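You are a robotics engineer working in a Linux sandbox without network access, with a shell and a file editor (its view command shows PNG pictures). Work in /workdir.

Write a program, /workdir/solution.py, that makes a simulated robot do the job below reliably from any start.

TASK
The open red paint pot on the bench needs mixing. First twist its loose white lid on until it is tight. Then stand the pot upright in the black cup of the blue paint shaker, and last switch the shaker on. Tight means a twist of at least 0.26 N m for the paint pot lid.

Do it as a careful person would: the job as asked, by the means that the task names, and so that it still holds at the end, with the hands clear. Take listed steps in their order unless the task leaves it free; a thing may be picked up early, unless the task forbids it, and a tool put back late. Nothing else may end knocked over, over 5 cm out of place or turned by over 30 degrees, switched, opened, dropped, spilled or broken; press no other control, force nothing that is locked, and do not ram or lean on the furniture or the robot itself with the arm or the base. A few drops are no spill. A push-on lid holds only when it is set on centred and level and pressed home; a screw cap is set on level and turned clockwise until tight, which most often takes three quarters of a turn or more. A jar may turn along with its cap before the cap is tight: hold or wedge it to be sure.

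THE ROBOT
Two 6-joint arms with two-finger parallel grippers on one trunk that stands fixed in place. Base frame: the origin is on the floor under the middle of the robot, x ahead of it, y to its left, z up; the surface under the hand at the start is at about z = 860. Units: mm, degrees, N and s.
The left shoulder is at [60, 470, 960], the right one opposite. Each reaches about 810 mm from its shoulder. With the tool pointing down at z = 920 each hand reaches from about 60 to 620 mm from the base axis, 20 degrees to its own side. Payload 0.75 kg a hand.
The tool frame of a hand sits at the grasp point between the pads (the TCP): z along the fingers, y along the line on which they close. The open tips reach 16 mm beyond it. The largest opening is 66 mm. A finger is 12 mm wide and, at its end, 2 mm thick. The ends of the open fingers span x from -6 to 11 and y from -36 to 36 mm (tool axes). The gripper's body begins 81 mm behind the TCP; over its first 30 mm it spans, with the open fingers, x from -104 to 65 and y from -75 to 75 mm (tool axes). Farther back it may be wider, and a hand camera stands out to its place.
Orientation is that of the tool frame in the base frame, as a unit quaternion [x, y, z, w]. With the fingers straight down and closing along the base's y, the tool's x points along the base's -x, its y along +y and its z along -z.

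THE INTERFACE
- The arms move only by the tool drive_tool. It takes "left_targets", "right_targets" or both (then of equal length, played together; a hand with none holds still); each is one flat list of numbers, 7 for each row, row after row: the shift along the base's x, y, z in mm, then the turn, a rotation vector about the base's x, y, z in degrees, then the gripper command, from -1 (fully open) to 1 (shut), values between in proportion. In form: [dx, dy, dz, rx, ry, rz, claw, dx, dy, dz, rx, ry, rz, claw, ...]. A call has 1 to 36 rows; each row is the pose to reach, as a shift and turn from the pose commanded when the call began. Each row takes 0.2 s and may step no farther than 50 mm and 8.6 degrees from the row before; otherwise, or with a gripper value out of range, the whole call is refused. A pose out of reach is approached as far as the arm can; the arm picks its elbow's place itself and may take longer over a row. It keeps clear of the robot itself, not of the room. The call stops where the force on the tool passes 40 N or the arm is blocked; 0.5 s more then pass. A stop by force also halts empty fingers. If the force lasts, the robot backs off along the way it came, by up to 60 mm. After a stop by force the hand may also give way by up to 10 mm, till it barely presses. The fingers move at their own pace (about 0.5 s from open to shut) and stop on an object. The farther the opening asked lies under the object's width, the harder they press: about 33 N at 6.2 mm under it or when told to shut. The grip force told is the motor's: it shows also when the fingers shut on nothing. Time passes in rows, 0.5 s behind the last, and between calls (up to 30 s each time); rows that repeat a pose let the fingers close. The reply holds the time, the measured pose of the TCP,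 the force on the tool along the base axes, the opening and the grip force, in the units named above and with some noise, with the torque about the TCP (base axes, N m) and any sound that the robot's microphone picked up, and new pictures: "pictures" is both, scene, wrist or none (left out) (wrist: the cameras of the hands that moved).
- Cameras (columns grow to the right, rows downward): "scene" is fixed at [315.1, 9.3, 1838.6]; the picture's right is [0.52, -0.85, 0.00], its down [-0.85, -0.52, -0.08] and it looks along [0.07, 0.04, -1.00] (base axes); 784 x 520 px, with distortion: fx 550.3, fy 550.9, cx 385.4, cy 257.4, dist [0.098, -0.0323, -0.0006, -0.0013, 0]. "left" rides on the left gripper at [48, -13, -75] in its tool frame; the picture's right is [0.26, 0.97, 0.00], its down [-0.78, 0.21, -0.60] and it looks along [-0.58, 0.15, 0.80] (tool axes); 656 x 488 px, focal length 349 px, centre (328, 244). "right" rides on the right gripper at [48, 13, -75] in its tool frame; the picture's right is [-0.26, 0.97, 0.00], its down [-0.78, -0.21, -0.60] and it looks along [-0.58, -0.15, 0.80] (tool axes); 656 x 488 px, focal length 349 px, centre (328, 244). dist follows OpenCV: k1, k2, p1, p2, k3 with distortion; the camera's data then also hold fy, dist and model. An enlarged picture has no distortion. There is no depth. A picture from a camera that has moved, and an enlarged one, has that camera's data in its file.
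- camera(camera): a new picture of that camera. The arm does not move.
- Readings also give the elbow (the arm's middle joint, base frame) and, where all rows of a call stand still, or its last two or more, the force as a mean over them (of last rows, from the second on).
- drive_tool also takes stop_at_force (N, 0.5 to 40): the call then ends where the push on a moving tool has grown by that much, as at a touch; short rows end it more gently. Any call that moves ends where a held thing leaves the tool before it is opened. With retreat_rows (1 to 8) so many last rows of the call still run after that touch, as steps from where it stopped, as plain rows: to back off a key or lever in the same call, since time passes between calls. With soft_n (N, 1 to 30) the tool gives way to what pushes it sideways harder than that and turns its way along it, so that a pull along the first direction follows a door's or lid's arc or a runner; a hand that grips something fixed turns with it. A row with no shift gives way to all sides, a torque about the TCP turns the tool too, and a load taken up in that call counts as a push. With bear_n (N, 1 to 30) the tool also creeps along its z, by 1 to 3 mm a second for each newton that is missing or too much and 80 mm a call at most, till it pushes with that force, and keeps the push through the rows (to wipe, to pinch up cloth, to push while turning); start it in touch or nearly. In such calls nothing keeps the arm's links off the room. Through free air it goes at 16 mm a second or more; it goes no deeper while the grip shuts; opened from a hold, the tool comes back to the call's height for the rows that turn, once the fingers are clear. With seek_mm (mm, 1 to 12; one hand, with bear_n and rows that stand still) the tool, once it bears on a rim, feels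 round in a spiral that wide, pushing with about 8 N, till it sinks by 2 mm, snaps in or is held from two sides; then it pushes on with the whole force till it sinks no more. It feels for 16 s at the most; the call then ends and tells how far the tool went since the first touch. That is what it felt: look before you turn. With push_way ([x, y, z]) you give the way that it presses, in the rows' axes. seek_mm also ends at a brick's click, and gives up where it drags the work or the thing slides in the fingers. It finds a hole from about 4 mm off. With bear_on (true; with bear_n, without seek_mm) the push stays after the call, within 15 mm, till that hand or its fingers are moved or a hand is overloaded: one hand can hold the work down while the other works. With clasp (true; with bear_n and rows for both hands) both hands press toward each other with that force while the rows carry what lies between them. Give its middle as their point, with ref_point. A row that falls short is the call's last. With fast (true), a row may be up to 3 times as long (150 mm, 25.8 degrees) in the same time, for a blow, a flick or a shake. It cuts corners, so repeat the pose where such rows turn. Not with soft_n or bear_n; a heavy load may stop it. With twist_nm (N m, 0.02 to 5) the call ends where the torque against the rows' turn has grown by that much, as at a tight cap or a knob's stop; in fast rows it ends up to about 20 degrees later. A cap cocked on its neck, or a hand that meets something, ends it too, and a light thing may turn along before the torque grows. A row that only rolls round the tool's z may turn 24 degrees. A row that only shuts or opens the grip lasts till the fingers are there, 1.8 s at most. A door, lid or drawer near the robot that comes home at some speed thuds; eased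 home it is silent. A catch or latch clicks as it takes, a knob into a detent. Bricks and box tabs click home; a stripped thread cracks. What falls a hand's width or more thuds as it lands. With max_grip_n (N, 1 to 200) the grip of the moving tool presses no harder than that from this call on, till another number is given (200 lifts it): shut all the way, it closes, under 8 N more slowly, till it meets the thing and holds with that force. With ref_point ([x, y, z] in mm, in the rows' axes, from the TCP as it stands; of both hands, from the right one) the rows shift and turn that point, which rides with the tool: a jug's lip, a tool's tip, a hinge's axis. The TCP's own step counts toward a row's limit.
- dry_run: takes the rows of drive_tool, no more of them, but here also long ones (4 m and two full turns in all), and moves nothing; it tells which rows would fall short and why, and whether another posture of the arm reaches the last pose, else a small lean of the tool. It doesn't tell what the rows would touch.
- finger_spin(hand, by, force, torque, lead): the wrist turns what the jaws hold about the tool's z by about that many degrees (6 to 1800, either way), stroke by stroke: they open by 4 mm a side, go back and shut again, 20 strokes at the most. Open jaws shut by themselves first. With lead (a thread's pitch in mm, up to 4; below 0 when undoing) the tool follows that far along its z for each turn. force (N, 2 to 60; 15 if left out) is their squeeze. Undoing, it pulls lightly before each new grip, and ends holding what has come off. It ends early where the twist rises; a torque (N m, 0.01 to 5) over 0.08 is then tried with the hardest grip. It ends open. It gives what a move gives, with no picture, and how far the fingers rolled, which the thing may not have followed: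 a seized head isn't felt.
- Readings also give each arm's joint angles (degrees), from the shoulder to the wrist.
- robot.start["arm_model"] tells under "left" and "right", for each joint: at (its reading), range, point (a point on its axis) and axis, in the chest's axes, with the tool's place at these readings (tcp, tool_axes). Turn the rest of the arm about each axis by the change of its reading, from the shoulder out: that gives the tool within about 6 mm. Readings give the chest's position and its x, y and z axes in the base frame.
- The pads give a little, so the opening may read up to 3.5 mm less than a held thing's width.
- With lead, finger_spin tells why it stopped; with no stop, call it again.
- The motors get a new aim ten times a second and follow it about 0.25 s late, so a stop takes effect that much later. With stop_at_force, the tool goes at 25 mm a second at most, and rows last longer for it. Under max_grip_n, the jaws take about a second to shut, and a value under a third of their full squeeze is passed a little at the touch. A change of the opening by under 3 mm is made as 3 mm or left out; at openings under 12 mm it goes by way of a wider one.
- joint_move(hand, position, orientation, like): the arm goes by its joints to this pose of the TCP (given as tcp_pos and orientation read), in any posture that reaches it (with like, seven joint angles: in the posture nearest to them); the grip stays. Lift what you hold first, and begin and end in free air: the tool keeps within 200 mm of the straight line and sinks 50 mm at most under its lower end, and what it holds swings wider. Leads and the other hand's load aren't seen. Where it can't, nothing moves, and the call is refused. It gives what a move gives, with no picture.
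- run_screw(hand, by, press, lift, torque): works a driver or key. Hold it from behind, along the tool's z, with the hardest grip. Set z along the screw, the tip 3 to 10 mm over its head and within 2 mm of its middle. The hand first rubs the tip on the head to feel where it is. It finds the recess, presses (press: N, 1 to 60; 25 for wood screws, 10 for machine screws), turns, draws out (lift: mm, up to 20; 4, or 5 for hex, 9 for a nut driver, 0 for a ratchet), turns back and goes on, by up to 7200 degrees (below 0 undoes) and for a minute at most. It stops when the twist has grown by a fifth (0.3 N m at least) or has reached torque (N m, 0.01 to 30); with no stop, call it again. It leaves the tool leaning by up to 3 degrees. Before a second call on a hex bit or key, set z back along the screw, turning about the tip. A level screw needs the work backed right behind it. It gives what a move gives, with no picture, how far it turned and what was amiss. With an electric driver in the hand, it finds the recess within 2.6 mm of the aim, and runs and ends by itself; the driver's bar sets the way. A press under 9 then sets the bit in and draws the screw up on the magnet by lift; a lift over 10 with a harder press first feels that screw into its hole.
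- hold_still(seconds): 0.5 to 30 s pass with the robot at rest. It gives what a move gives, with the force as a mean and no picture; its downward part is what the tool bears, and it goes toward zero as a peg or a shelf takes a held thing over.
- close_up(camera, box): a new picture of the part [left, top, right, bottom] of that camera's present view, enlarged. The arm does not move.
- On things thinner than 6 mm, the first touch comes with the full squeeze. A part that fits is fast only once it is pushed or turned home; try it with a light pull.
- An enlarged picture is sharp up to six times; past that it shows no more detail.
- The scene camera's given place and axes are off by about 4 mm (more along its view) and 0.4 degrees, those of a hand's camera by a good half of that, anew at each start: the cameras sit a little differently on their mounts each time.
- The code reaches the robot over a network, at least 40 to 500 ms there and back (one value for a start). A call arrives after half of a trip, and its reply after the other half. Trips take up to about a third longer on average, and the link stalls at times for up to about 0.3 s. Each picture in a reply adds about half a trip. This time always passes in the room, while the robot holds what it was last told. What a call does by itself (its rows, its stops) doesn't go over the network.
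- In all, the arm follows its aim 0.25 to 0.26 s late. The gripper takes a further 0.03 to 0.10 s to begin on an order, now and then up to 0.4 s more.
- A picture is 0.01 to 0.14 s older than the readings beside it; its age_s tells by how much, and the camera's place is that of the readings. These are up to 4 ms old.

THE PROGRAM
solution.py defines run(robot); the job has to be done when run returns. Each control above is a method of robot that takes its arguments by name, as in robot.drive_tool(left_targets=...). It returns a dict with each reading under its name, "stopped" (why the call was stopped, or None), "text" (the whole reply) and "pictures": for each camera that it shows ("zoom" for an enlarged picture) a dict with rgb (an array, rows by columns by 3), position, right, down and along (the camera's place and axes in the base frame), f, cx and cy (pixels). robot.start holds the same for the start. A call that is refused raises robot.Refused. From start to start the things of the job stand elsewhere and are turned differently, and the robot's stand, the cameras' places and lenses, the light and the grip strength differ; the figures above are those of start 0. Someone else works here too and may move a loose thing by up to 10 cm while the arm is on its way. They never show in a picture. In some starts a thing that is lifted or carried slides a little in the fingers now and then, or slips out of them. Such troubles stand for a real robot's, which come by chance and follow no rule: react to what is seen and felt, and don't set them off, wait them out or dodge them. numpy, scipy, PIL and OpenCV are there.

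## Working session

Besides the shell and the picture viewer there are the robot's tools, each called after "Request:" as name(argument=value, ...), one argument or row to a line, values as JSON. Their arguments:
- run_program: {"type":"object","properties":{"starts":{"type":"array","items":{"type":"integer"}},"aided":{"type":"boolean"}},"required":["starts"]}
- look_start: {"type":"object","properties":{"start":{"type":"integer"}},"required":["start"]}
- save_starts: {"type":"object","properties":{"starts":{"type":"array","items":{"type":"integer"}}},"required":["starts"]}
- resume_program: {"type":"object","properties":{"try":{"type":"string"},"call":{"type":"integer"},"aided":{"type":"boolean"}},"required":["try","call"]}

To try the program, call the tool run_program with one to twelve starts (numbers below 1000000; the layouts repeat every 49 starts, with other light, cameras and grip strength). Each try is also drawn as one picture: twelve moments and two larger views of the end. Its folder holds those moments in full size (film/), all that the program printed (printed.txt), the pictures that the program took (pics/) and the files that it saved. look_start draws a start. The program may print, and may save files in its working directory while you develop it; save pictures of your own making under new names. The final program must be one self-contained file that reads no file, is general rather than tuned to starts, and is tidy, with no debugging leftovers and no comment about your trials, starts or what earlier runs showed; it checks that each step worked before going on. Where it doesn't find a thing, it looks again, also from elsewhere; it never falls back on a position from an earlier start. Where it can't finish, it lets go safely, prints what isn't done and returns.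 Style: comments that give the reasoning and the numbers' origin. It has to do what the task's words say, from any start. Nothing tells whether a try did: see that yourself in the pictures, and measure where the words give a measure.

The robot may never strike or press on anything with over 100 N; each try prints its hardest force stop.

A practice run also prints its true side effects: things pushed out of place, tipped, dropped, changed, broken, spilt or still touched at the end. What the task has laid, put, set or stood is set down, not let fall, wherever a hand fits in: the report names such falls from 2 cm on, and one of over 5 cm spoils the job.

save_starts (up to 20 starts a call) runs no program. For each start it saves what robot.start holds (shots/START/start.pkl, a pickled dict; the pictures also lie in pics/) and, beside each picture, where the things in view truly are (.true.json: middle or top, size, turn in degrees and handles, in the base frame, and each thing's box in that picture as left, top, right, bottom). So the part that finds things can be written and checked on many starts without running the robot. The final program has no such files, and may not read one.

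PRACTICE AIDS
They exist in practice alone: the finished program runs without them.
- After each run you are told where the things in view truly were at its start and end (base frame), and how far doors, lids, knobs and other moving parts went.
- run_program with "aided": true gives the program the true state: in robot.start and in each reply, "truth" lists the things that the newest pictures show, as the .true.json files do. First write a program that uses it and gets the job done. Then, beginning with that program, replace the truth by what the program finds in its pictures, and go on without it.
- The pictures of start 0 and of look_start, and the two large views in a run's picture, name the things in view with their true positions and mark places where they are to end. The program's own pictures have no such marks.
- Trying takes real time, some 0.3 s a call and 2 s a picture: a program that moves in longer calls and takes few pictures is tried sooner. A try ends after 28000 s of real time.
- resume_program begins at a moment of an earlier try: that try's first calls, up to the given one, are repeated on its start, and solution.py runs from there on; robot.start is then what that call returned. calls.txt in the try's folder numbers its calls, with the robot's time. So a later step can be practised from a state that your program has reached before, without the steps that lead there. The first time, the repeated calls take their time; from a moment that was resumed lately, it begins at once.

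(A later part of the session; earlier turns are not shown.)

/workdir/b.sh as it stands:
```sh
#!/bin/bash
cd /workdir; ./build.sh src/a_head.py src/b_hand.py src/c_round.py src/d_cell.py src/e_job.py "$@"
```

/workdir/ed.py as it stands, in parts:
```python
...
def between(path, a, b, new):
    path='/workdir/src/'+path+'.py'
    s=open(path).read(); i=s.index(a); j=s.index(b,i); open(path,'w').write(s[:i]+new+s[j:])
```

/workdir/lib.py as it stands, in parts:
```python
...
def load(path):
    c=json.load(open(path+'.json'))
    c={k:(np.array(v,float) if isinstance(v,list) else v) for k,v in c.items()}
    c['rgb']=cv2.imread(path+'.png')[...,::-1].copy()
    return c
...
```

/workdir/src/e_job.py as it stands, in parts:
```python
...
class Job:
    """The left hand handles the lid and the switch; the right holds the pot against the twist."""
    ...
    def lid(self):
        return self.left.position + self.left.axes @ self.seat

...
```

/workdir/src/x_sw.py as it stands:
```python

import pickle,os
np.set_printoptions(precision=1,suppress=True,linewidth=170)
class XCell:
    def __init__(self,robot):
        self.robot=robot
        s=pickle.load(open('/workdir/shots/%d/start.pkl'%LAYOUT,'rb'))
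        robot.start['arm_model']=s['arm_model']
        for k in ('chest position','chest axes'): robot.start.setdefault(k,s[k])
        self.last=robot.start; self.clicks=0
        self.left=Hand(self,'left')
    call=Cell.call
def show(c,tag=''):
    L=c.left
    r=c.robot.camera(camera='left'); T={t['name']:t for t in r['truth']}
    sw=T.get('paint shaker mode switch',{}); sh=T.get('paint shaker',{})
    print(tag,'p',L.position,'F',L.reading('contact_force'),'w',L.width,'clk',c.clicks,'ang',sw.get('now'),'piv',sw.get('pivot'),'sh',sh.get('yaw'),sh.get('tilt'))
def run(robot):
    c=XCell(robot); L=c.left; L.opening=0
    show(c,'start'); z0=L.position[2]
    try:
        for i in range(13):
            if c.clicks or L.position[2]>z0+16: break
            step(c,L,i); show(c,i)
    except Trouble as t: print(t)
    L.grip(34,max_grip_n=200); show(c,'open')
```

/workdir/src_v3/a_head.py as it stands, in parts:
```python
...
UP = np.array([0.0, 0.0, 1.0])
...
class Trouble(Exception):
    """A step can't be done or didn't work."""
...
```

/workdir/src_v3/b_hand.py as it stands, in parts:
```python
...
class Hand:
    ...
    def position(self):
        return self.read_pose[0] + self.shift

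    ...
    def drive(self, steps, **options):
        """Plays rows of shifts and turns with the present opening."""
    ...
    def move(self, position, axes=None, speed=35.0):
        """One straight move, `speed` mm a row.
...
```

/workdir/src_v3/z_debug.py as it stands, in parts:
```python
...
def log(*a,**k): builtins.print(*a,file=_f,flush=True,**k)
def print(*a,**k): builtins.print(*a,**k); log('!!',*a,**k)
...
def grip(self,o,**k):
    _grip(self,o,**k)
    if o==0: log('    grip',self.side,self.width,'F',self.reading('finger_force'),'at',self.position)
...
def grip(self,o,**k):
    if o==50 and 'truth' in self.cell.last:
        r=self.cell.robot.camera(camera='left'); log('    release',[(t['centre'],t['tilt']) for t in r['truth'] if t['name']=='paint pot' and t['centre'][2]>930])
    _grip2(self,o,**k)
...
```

Request:
resume_program(
  try="042_start122",
  call=217,
  aided=true,
)

```text
start 122: the program ran to its end; ended at 319 s after 10 calls; force stops 1, the hardest at 40 N; side effects: none; picture: runs/044_start122/film.png
truly, at the start (base frame, mm): paint pot middle [309.0, 185.0, 882.0], turned 145.0 degrees; paint shaker cup seat top [608.0, -20.0, 930.0], turned -90.0 degrees; paint shaker mode switch middle [530.0, -48.0, 887.0], turned to -0.0 degrees (shut 0.0, open 40.0); paint pot lid middle [365.0, -24.0, 903.0], turned -60.0 degrees; paint pot middle [365.0, -24.0, 882.0], turned -60.0 degrees; unpainted owl figure middle [380.0, 250.0, 894.0], turned -90.0 degrees; paint pot lid middle [430.0, 66.0, 903.0], turned -85.0 degrees; unpainted cat figure middle [350.0, -170.0, 892.0], turned -80.0 degrees; paint pot middle [430.0, 66.0, 882.0], turned -85.0 degrees; paint pot lid middle [450.0, 150.0, 866.0], turned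 180.0 degrees; bench drill feed lever middle [551.0, 414.0, 1182.0], turned to -0.0 degrees (shut 0.0, open 60.0); plinth middle [370.0, 400.0, 871.0], turned -90.0 degrees; ultrasonic cleaner start key middle [546.0, 145.0, 902.0], slid to -0.0 (shut 0.0, open 3.0); paint shaker cup middle [608.0, -20.0, 933.0], slid to -0.0 (shut 0.0, open 4.0); paint shaker middle [600.0, -20.0, 890.0], turned -90.0 degrees; plinth middle [370.0, 480.0, 871.0], turned -90.0 degrees
truly, at the end (base frame, mm): paint pot middle [609.0, -20.0, 952.0], turned -36.0 degrees; paint shaker cup seat top [608.0, -20.0, 930.0], turned -90.0 degrees; paint shaker mode switch middle [530.0, -48.0, 887.0], turned to 0.1 degrees (shut 0.0, open 40.0); paint shaker middle [600.0, -20.0, 890.0], turned -90.0 degrees; paint shaker shaft middle [608.0, -20.0, 921.0], slid to -0.0 (shut -3.0, open 3.0); paint shaker cup middle [608.0, -20.0, 933.0], slid to -0.0 (shut 0.0, open 4.0); paint pot lid middle [609.0, -20.0, 973.0], turned 74.0 degrees; paint pot lid middle [430.0, 66.0, 903.0], turned -85.0 degrees; paint pot middle [430.0, 66.0, 882.0], turned -85.0 degrees; paint pot lid middle [365.0, -24.0, 903.0], turned -60.0 degrees; paint pot middle [365.0, -24.0, 882.0], turned -60.0 degrees; ultrasonic cleaner start key middle [546.0, 145.0, 902.0], slid to -0.0 (shut 0.0, open 3.0); unpainted cat figure middle [350.0, -170.0, 892.0], turned -80.0 degrees; figure bench second top drawer middle [484.0, -167.0, 692.0], slid to 0.0 (shut 0.0, open 400.0); paint shaker cord middle [768.0, -65.0, 873.0]; ultrasonic cleaner middle [650.0, 200.0, 895.0], turned -90.0 degrees
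truly, parts that move: paint shaker mode switch turns from 0 (shut) to 40 (open) degrees: -0 at the start, -0 to 18.2 on the way, 0.1 at the end; bench drill feed lever turns from 0 (shut) to 60 (open) degrees: -0 at the start, -0 to -0 on the way, -0 at the end; ultrasonic cleaner start key slides from 0 (shut) to 3 (open) mm: -0 at the start, -0 to -0 on the way, -0 at the end; paint shaker cup slides from 0 (shut) to 4 (open) mm: -0 at the start, -0 to -0 on the way, -0 at the end; paint shaker shaft slides from -3 (shut) to 3 (open) mm: -0 at the start, -0 to -0 on the way, -0 at the end; figure bench second top drawer slides from 0 (shut) to 400 (open) mm: 0 at the start, 0 to 0 on the way, 0 at the end
start p [526.5 -43.3 889.3] F [-16.7  21.7  -0.5] w 13.2 clk 0 ang 0.3 piv [545.0, -48.0, 893.0] sh -90.0 0
   j [ 51.4  54.3   0.   43.3 -17.3  47.2  53.6]
0 p [526.  -43.1 890.1] F [-17.2  20.4  -1. ] w 13.2 clk 0 ang 3.1 piv [545.0, -48.0, 893.0] sh -90.0 0
   j [ 50.9  55.4   0.   39.6 -14.1  51.   51.8]
1 p [525.2 -43.2 893.4] F [-21.3  27.   -5.5] w 13.4 clk 0 ang 10.9 piv [545.0, -48.0, 893.0] sh -90.0 0
   j [ 50.3  57.9   0.   33.1 -10.3  56.9  49.2]
2 p [525.2 -42.9 896.7] F [-23.9  28.7  -7.3] w 13.7 clk 0 ang 18.2 piv [545.0, -48.0, 893.0] sh -90.0 0
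stopped in row 2 (left hand): the force on the tool passed its limit at 40 N (the readings are from after the stop); the commanded pose is now the measured one
open p [524.9 -42.9 895.8] F [ 4.2 -4.8  1.8] w 34.4 clk 1 ang 0.1 piv [545.0, -48.0, 893.0] sh -90.0 0
```

```bash
cd /workdir && cat > /tmp/v.py <<'E'
LAYOUT=24
def step(c,L,i):
    j=L.joints
    L.drive([s*np.array([-1,0,4.5,0,0,0]) for s in (.5,1,1)]); print('   j',L.joints)
E
./b.sh src/x_sw.py /tmp/v.py
```

```text
(no output)
```

Request:
resume_program(
  try="042_start122",
  call=217,
  aided=true,
)

```text
start 122: the program ran to its end; ended at 329 s after 27 calls; force stops 0; side effects: none; picture: runs/045_start122/film.png
truly, at the start (base frame, mm): paint pot middle [309.0, 185.0, 882.0], turned 145.0 degrees; paint shaker cup seat top [608.0, -20.0, 930.0], turned -90.0 degrees; paint shaker mode switch middle [530.0, -48.0, 887.0], turned to -0.0 degrees (shut 0.0, open 40.0); paint pot lid middle [365.0, -24.0, 903.0], turned -60.0 degrees; paint pot middle [365.0, -24.0, 882.0], turned -60.0 degrees; unpainted owl figure middle [380.0, 250.0, 894.0], turned -90.0 degrees; paint pot lid middle [430.0, 66.0, 903.0], turned -85.0 degrees; unpainted cat figure middle [350.0, -170.0, 892.0], turned -80.0 degrees; paint pot middle [430.0, 66.0, 882.0], turned -85.0 degrees; paint pot lid middle [450.0, 150.0, 866.0], turned 180.0 degrees; bench drill feed lever middle [551.0, 414.0, 1182.0], turned to -0.0 degrees (shut 0.0, open 60.0); plinth middle [370.0, 400.0, 871.0], turned -90.0 degrees; ultrasonic cleaner start key middle [546.0, 145.0, 902.0], slid to -0.0 (shut 0.0, open 3.0); paint shaker cup middle [608.0, -20.0, 933.0], slid to -0.0 (shut 0.0, open 4.0);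 paint shaker middle [600.0, -20.0, 890.0], turned -90.0 degrees; plinth middle [370.0, 480.0, 871.0], turned -90.0 degrees
truly, at the end (base frame, mm): paint pot middle [607.0, -16.0, 952.0], turned -38.0 degrees; paint shaker cup seat top [606.0, -16.0, 930.0], turned -93.0 degrees; paint shaker mode switch middle [526.0, -42.0, 899.0], turned to 40.0 degrees (shut 0.0, open 40.0); paint shaker middle [598.0, -18.0, 890.0], turned -93.0 degrees; paint shaker shaft middle [606.0, -16.0, 921.0], slid to -2.3 (shut -3.0, open 3.0); paint shaker cup middle [606.0, -16.0, 933.0], slid to 0.0 (shut 0.0, open 4.0); paint pot lid middle [607.0, -16.0, 973.0], turned 72.0 degrees; paint pot lid middle [430.0, 66.0, 903.0], turned -85.0 degrees; paint pot middle [430.0, 66.0, 882.0], turned -85.0 degrees; paint pot lid middle [365.0, -24.0, 903.0], turned -60.0 degrees; paint pot middle [365.0, -24.0, 882.0], turned -60.0 degrees; ultrasonic cleaner start key middle [546.0, 145.0, 902.0], slid to -0.0 (shut 0.0, open 3.0); unpainted cat figure middle [350.0, -170.0, 892.0], turned -80.0 degrees; figure bench second top drawer middle [484.0, -167.0, 692.0], slid to 0.0 (shut 0.0, open 400.0); paint shaker cord middle [766.0, -67.0, 873.0]; ultrasonic cleaner middle [650.0, 200.0, 895.0], turned -90.0 degrees
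truly, parts that move: paint shaker mode switch turns from 0 (shut) to 40 (open) degrees: -0 at the start, -0 to 40 on the way, 40 at the end; bench drill feed lever turns from 0 (shut) to 60 (open) degrees: -0 at the start, -0 to -0 on the way, -0 at the end; ultrasonic cleaner start key slides from 0 (shut) to 3 (open) mm: -0 at the start, -0 to -0 on the way, -0 at the end; paint shaker cup slides from 0 (shut) to 4 (open) mm: -0 at the start, -0 to 0.1 on the way, 0 at the end; paint shaker shaft slides from -3 (shut) to 3 (open) mm: -0 at the start, -2.3 to 3 on the way, -2.3 at the end; figure bench second top drawer slides from 0 (shut) to 400 (open) mm: 0 at the start, 0 to 0 on the way, 0 at the end
start p [526.5 -43.3 889.3] F [-16.7  21.7  -0.5] w 13.2 clk 0 ang 0.3 piv [545.0, -48.0, 893.0] sh -90.0 0
   j [ 51.8  53.2   0.   46.5 -20.7  44.   55.9]
0 p [526.3 -43.1 889.5] F [-10.7  16.3  -1.3] w 13.2 clk 0 ang 0.6 piv [545.0, -48.0, 893.0] sh -90.0 0
   j [ 51.8  53.2   0.   46.5 -20.7  44.1  55.9]
1 p [526.1 -42.8 889.4] F [ 4.6 -2.3 -0.4] w 12.9 clk 0 ang 0.6 piv [545.0, -48.0, 893.0] sh -90.0 0
   j [ 51.9  53.2   0.   46.2 -20.5  44.9  55.8]
2 p [524.9 -42.1 889.6] F [ 1.2 -0.1 -0.5] w 12.9 clk 0 ang 0.9 piv [544.0, -47.0, 893.0] sh -90.0 0
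   j [ 51.9  53.2   0.   46.2 -20.4  44.9  55.8]
3 p [524.9 -42.1 889.6] F [ 4.1 -1.9 -2. ] w 12.9 clk 0 ang 1.0 piv [544.0, -47.0, 893.0] sh -90.0 0
   j [ 51.8  53.1   0.   46.3 -20.4  45.1  55.7]
4 p [524.5 -41.6 889.6] F [ 20.1 -23.8  -4.1] w 12.9 clk 0 ang 1.1 piv [544.0, -47.0, 893.0] sh -91.0 0
   j [ 51.9  53.    0.   46.2 -20.5  45.8  55.6]
5 p [523.4 -40.  889.9] F [ 12.6 -11.9  -5.8] w 12.6 clk 0 ang 1.3 piv [543.0, -46.0, 893.0] sh -91.0 0
   j [ 52.   52.9   0.   46.2 -20.5  46.4  55.6]
6 p [522.7 -39.1 890.4] F [ 10.7 -10.9  -7.5] w 12.6 clk 0 ang 2.7 piv [543.0, -45.0, 893.0] sh -92.0 0
   j [ 52.   52.5   0.   46.4 -20.5  46.7  55.6]
7 p [521.5 -38.9 893.4] F [ 23.2 -27.8  -7.7] w 12.9 clk 0 ang 9.4 piv [543.0, -45.0, 893.0] sh -92.0 0
   j [ 52.1  52.3   0.   46.3 -20.4  47.3  55.6]
8 p [520.6 -37.5 894.7] F [ 11.2 -11.2 -10.3] w 12.9 clk 0 ang 12.5 piv [542.0, -44.0, 893.0] sh -92.0 0
   j [ 52.1  52.1   0.   46.3 -20.3  48.   55.4]
9 p [519.7 -36.7 896.5] F [  7.3  -6.2 -12.5] w 12.9 clk 0 ang 16.2 piv [542.0, -43.0, 893.0] sh -93.0 0
   j [ 52.1  51.9   0.   45.9 -20.   48.8  55.1]
10 p [518.8 -36.  899.1] F [  1.7   1.  -12.9] w 13.2 clk 0 ang 22.4 piv [542.0, -43.0, 893.0] sh -93.0 0
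   j [ 52.2  51.4   0.   45.6 -20.   49.5  54.6]
11 p [518.6 -35.9 906.7] F [  2.1   0.9 -12.3] w 12.9 clk 1 ang 40.0 piv [542.0, -43.0, 893.0] sh -93.0 0
open p [513.8 -41.4 917.2] F [-1.8  4.1 -7.4] w 33.9 clk 1 ang 40.0 piv [542.0, -43.0, 893.0] sh -93.0 0
```

```bash
cd /workdir && cat > /tmp/v.py <<'E'
LAYOUT=24
def step(c,L,i):
    j=L.joints
    L.drive([s*np.array([0,0,6,0,0,0]) for s in (.5,1,1)]); print('   j',L.joints)
E
./b.sh src/x_sw.py /tmp/v.py
```

```text
(no output)
```

Request:
resume_program(
  try="042_start122",
  call=217,
  aided=true,
)

```text
start 122: the program ran to its end; ended at 326 s after 21 calls; force stops 0; side effects: none; picture: runs/046_start122/film.png
truly, at the start (base frame, mm): paint pot middle [309.0, 185.0, 882.0], turned 145.0 degrees; paint shaker cup seat top [608.0, -20.0, 930.0], turned -90.0 degrees; paint shaker mode switch middle [530.0, -48.0, 887.0], turned to -0.0 degrees (shut 0.0, open 40.0); paint pot lid middle [365.0, -24.0, 903.0], turned -60.0 degrees; paint pot middle [365.0, -24.0, 882.0], turned -60.0 degrees; unpainted owl figure middle [380.0, 250.0, 894.0], turned -90.0 degrees; paint pot lid middle [430.0, 66.0, 903.0], turned -85.0 degrees; unpainted cat figure middle [350.0, -170.0, 892.0], turned -80.0 degrees; paint pot middle [430.0, 66.0, 882.0], turned -85.0 degrees; paint pot lid middle [450.0, 150.0, 866.0], turned 180.0 degrees; bench drill feed lever middle [551.0, 414.0, 1182.0], turned to -0.0 degrees (shut 0.0, open 60.0); plinth middle [370.0, 400.0, 871.0], turned -90.0 degrees; ultrasonic cleaner start key middle [546.0, 145.0, 902.0], slid to -0.0 (shut 0.0, open 3.0); paint shaker cup middle [608.0, -20.0, 933.0], slid to -0.0 (shut 0.0, open 4.0); paint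 shaker middle [600.0, -20.0, 890.0], turned -90.0 degrees; plinth middle [370.0, 480.0, 871.0], turned -90.0 degrees
truly, at the end (base frame, mm): paint pot middle [609.0, -19.0, 952.0], turned -35.0 degrees; paint shaker cup seat top [607.0, -20.0, 930.0], turned -91.0 degrees; paint shaker mode switch middle [528.0, -46.0, 899.0], turned to 40.0 degrees (shut 0.0, open 40.0); paint shaker middle [599.0, -19.0, 890.0], turned -91.0 degrees; paint shaker shaft middle [607.0, -20.0, 921.0], slid to 0.2 (shut -3.0, open 3.0); paint shaker cup middle [607.0, -20.0, 933.0], slid to 0.0 (shut 0.0, open 4.0); paint pot lid middle [609.0, -19.0, 973.0], turned 76.0 degrees; paint pot lid middle [430.0, 66.0, 903.0], turned -85.0 degrees; paint pot middle [430.0, 66.0, 882.0], turned -85.0 degrees; paint pot lid middle [365.0, -24.0, 903.0], turned -60.0 degrees; paint pot middle [365.0, -24.0, 882.0], turned -60.0 degrees; ultrasonic cleaner start key middle [546.0, 145.0, 902.0], slid to -0.0 (shut 0.0, open 3.0); unpainted cat figure middle [350.0, -170.0, 892.0], turned -80.0 degrees; paint shaker cord middle [768.0, -66.0, 873.0]; figure bench second top drawer middle [484.0, -167.0, 692.0], slid to 0.0 (shut 0.0, open 400.0); ultrasonic cleaner middle [650.0, 200.0, 895.0], turned -90.0 degrees
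truly, parts that move: paint shaker mode switch turns from 0 (shut) to 40 (open) degrees: -0 at the start, -0 to 40 on the way, 40 at the end; bench drill feed lever turns from 0 (shut) to 60 (open) degrees: -0 at the start, -0 to -0 on the way, -0 at the end; ultrasonic cleaner start key slides from 0 (shut) to 3 (open) mm: -0 at the start, -0 to -0 on the way, -0 at the end; paint shaker cup slides from 0 (shut) to 4 (open) mm: -0 at the start, -0 to 0.1 on the way, 0 at the end; paint shaker shaft slides from -3 (shut) to 3 (open) mm: -0 at the start, -3 to 3 on the way, 0.2 at the end; figure bench second top drawer slides from 0 (shut) to 400 (open) mm: 0 at the start, 0 to 0 on the way, 0 at the end
start p [526.5 -43.3 889.3] F [-16.7  21.7  -0.5] w 13.2 clk 0 ang 0.3 piv [545.0, -48.0, 893.0] sh -90.0 0
   j [ 51.8  53.3   0.   46.1 -20.4  44.6  55.8]
0 p [525.8 -42.5 890. ] F [-16.7  20.4  -2.5] w 13.2 clk 0 ang 2.3 piv [545.0, -48.0, 893.0] sh -90.0 0
   j [ 51.8  53.3   0.   45.9 -20.2  45.   55.7]
1 p [525.5 -42.1 890.3] F [-0.6 -0.1 -0.4] w 13.2 clk 0 ang 2.9 piv [545.0, -47.0, 893.0] sh -90.0 0
   j [ 51.8  53.3   0.   45.5 -19.8  45.7  55.1]
2 p [524.9 -42.1 891.4] F [-13.6  17.3  -6.9] w 13.2 clk 0 ang 5.1 piv [544.0, -47.0, 893.0] sh -90.0 0
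   j [ 51.8  53.4   0.   44.6 -19.3  46.9  54.7]
3 p [524.7 -42.  894.4] F [-16.8  22.3  -7.5] w 13.4 clk 0 ang 11.7 piv [544.0, -47.0, 893.0] sh -91.0 0
   j [ 51.8  53.5   0.   43.9 -19.1  47.8  54.3]
4 p [524.5 -41.7 896.6] F [-12.9  16.6  -9. ] w 14.0 clk 0 ang 17.2 piv [544.0, -47.0, 893.0] sh -91.0 0
   j [ 51.8  53.5   0.   43.4 -18.8  48.7  53.9]
5 p [524.  -40.4 897.7] F [-11.7  13.7 -10.4] w 14.0 clk 0 ang 19.5 piv [544.0, -46.0, 893.0] sh -91.0 0
   j [ 51.8  53.5   0.   42.5 -18.9  49.6  53.5]
6 p [525.  -40.6 902.8] F [-2.6  4.5 -6.9] w 14.6 clk 0 ang 30.9 piv [544.0, -46.0, 893.0] sh -91.0 0
   j [ 51.8  53.5   0.   42.3 -18.9  49.8  53.5]
7 p [525.2 -40.2 904.1] F [ -2.7   3.6 -10.4] w 14.3 clk 0 ang 33.5 piv [544.0, -46.0, 893.0] sh -91.0 0
   j [ 51.7  53.5   0.   40.9 -18.6  51.2  52.6]
8 p [525.8 -40.1 910.7] F [-4.2  6.1 -9.2] w 13.2 clk 1 ang 40.0 piv [544.0, -47.0, 893.0] sh -91.0 0
open p [525.9 -41.3 913.9] F [-0.6  0.4 -7. ] w 34.2 clk 1 ang 40.0 piv [544.0, -47.0, 893.0] sh -91.0 0
```

```bash
cd /workdir && python3 - <<'E'
from ed import *
between('e_job',"        # The paddle's whole travel is 15 mm","        finally:",'''        # The paddle's whole travel is 15 mm, but the stretched arm gives by several mm a newton.
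        try:
            for _ in range(10):
                if not pinched or self.cell.clicks > clicks or left.position[2] > start + 14:
                    break
                left.drive([np.append(share * 6 * UP, np.zeros(3)) for share in (0.5, 1, 1)])
''')
E
awk '/def switch_on/{p=1} /the whole/{p=0} p' src/e_job.py | tail -16; cat ed.py
```

```text
        for back in (70, 25):
            left.settle(grasp - back * along, axes, across=2.5, height=3)
            left.look()
        left.settle(grasp, axes, speed=10)
        left.grip(0, max_grip_n=10)
        pinched, clicks, start = 7 < left.width < 17, self.cell.clicks, left.position[2]
        # The paddle's whole travel is 15 mm, but the stretched arm gives by several mm a newton.
        try:
            for _ in range(10):
                if not pinched or self.cell.clicks > clicks or left.position[2] > start + 14:
                    break
                left.drive([np.append(share * 6 * UP, np.zeros(3)) for share in (0.5, 1, 1)])
        finally:
            left.grip(34, max_grip_n=200)
            left.move(left.position - 60 * along, speed=15)

def sub(path, old, new, count=1):
    path='/workdir/src/'+path+'.py'
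    s=open(path).read(); assert s.count(old)>=1, (path, old); s=s.replace(old,new,count); open(path,'w').write(s)
def between(path, a, b, new):
    path='/workdir/src/'+path+'.py'
    s=open(path).read(); i=s.index(a); j=s.index(b,i); open(path,'w').write(s[:i]+new+s[j:])
```

```bash
cd /workdir && grep -l "left the tool\|slipped" runs/*/printed.txt runs/*/trace.txt 2>/dev/null | sort -u; for f in $(grep -l "left the tool\|slipped" runs/*/trace.txt); do echo == $f; grep -B3 -m1 "left the tool\|slipped" $f | cut -c1-170; done; ls -d runs/* | wc -l
```

```text
runs/030_start3/printed.txt
runs/030_start3/trace.txt
runs/035_start14/printed.txt
runs/035_start14/trace.txt
runs/035_start23/printed.txt
runs/035_start23/trace.txt
runs/040_start109/printed.txt
runs/040_start109/trace.txt
runs/042_start120/printed.txt
runs/042_start120/trace.txt
== runs/030_start3/trace.txt
      fit near_lid_score [ 340.4  137.5 1086.1] d [-0.3 -0.  -0.4] 0.89
    sink left -0.9 n=9 miss [0.8 0.7]
(149 0.10)(147 0.08)(146 0.10)    grasp w 30.4 F 26
(142 -0.02)  [127 drive_tool] ['stopped in row 4 (left hand): the held thing left the tool; the commanded pose is now the measured one']
== runs/035_start14/trace.txt
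      fit score [ 375.5  129.6 1082.7] d [ 0.1  0.1 -0.8] 0.96
    sink left 0.0 n=9 miss [ 1.  -0.5]
    grip left 29.1 F 32.9 at [ 374.9  129.7 1097.4]
(45 0.08)(41 0.03)(37 0.12)(33 0.03)(21 0.05)(9 0.07)(-2 0.12)(-15 0.09)(-26 0.15)(-38 0.17)(-42 0.28)(-46 0.24)(-50 0.23)(-54 0.23)(-58 0.23)(-62 0.23)(-66 0.21)  [121 d
== runs/035_start23/trace.txt
        truth []
    look 202 left (0.63 1.3)  at [511.6 -33.5 915.1] shift [2.2 4.  2.6] tilt [-5.3  2.1  2.6] w 34.6
    grip left 13.0 F 7.8 at [525.5 -41.  898.3]
  [208 drive_tool] ['stopped in row 3 (left hand): the held thing left the tool; the commanded pose is now the measured one']
== runs/040_start109/trace.txt
      sw [576.7  52.8 901.2] F [-2.7  2.3 -8.1] w 12.2 elbow 43
      sw [577.6  52.  904.6] F [-10.5   7.3 -10.3] w 12.8 elbow 43
      sw [578.3  51.9 908.5] F [ 1.3 -0.9 -8.9] w 12.8 elbow 42
  [252 drive_tool] ['heard: click', 'stopped in row 2 (left hand): the held thing left the tool; the commanded pose is now the measured one']
== runs/042_start120/trace.txt
      sw [531.9 -47.1 901.3] F [ -5.4   8.2 -12.8] w 13.8 elbow 42
      sw [532.4 -47.3 904.8] F [ -5.5   6.8 -10.4] w 14.4 elbow 42
      sw [533.1 -47.6 907.8] F [ -0.8  -0.9 -11.1] w 14.4 elbow 41
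  [239 drive_tool] ['heard: click', 'stopped in row 2 (left hand): the held thing left the tool; the commanded pose is now the measured one']
136
```

```bash
cd /workdir && cat > src/z_fault.py <<'E'

# ---- fault injection (development only)
import pickle
FAULTS={5:'lean30',18:'lean30',25:'lean30',1:'lid_low',9:'lid_high',3:'pot_low',6:'pot_low',7:'pot_cup'}
_fault=[None]
_init2=Job.__init__
def init2(self,robot):
    for n in FAULTS:
        s=pickle.load(open('/workdir/shots/%d/start.pkl'%n,'rb'))
        if np.abs(np.array(s['pictures']['scene']['position'])-robot.start['pictures']['scene']['position']).max()<.2: _fault[0]=FAULTS[n]
    print('FAULT',_fault[0]); _init2(self,robot)
Job.__init__=init2
_lean=Job.lean_for
Job.lean_for=lambda self,*p: 30.0 if _fault[0]=='lean30' else _lean(self,*p)
def slip(job):
    _fault[0]=None; L=job.left
    log('SLIP at',job.lid); L.grip(50); L.drive([np.zeros(6)]*3); L.move(L.position+25*UP); L.grip(0); raise Trouble('injected slip')
_lift=Job.lift
def lift(self,z,speed=20.0):
    if _fault[0]=='lid_low' and self.lid[2]<880: _lift(self,self.lid[2]+25); slip(self)
    _lift(self,z,speed)
    if _fault[0]=='lid_high': slip(self)
    if _fault[0]=='pot_low' and speed==6: slip(self)
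Job.lift=lift
_sic=Job.stand_in_cup
def sic(self):
    if _fault[0]=='pot_cup': slip(self)
    _sic(self)
Job.stand_in_cup=sic
E
./b.sh src/z_debug.py src/z_fault.py; python3 - <<'E'
import json
for n in range(49):
    d=json.load(open('/workdir/shots/%d/pics/000_scene.true.json'%n))
    ps=[t for t in d if t['name']=='paint pot' and t['yaw'] not in(-60,-85)]
    if ps:
        c=ps[0]['centre']; print(n,c[:2],round(((c[0]-60)**2+(c[1]-470)**2)**.5),end=' | ')
E
```

```text
Traceback (most recent call last):
  File "<stdin>", line 4, in <module>
TypeError: string indices must be integers, not 'str'
```

```bash
cd /workdir && python3 - <<'E'
import json
for n in range(49):
    d=json.load(open('/workdir/shots/%d/pics/000_scene.true.json'%n))
    if isinstance(d,dict): d=[v for v in d.values() if isinstance(v,list)][0]
    ps=[t for t in d if t['name']=='paint pot' and t['yaw'] not in(-60,-85)]
    if ps:
        c=ps[0]['centre']; print(n,[int(v) for v in c[:2]],round(((c[0]-60)**2+(c[1]-470)**2)**.5),end=' | ')
E
```

```text
0 [321, 74] 474 | 1 [453, 355] 409 | 2 [326, 24] 519 | 3 [412, 218] 433 | 4 [303, 39] 495 | 5 [374, 105] 481 | 6 [327, 215] 369 | 7 [381, 144] 458 | 8 [324, 164] 404 | 9 [300, 243] 330 | 10 [428, 97] 524 | 11 [420, 183] 460 | 12 [337, 170] 408 | 13 [374, 213] 406 | 14 [481, 135] 538 | 15 [492, 209] 505 | 16 [301, 52] 482 | 17 [392, 134] 472 | 18 [410, 103] 507 | 19 [504, 183] 529 | 20 [375, 216] 405 | 21 [503, 160] 541 | 22 [306, 233] 342 | 23 [344, 129] 444 | 24 [309, 185] 378 | 25 [503, 133] 557 | 26 [328, 106] 452 | 27 [377, 245] 389 | 28 [395, 243] 405 | 29 [307, 258] 326 | 30 [379, 185] 428 | 31 [549, 180] 569 | 32 [334, 68] 486 | 33 [311, 390] 263 | 34 [317, 255] 335 | 35 [317, 188] 382 | 36 [317, 106] 446 | 37 [371, 106] 479 | 38 [397, 136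] 474 | 39 [312, 68] 474 | 40 [377, 206] 413 | 41 [356, 232] 380 | 42 [329, 179] 396 | 43 [383, 83] 504 | 44 [323, 206] 373 | 45 [320, 202] 373 | 46 [429, 243] 433 | 47 [422, 155] 480 | 48 [328, 168] 404 | 
```

```bash
cd /workdir && sed -i "s/^FAULTS=.*/FAULTS={10:'lean30',31:'lean30',25:'lean30',1:'lid_low',9:'lid_high',3:'pot_low',6:'pot_low',7:'pot_cup'}/" src/z_fault.py && ./b.sh src/z_debug.py src/z_fault.py
```

```text
(no output)
```

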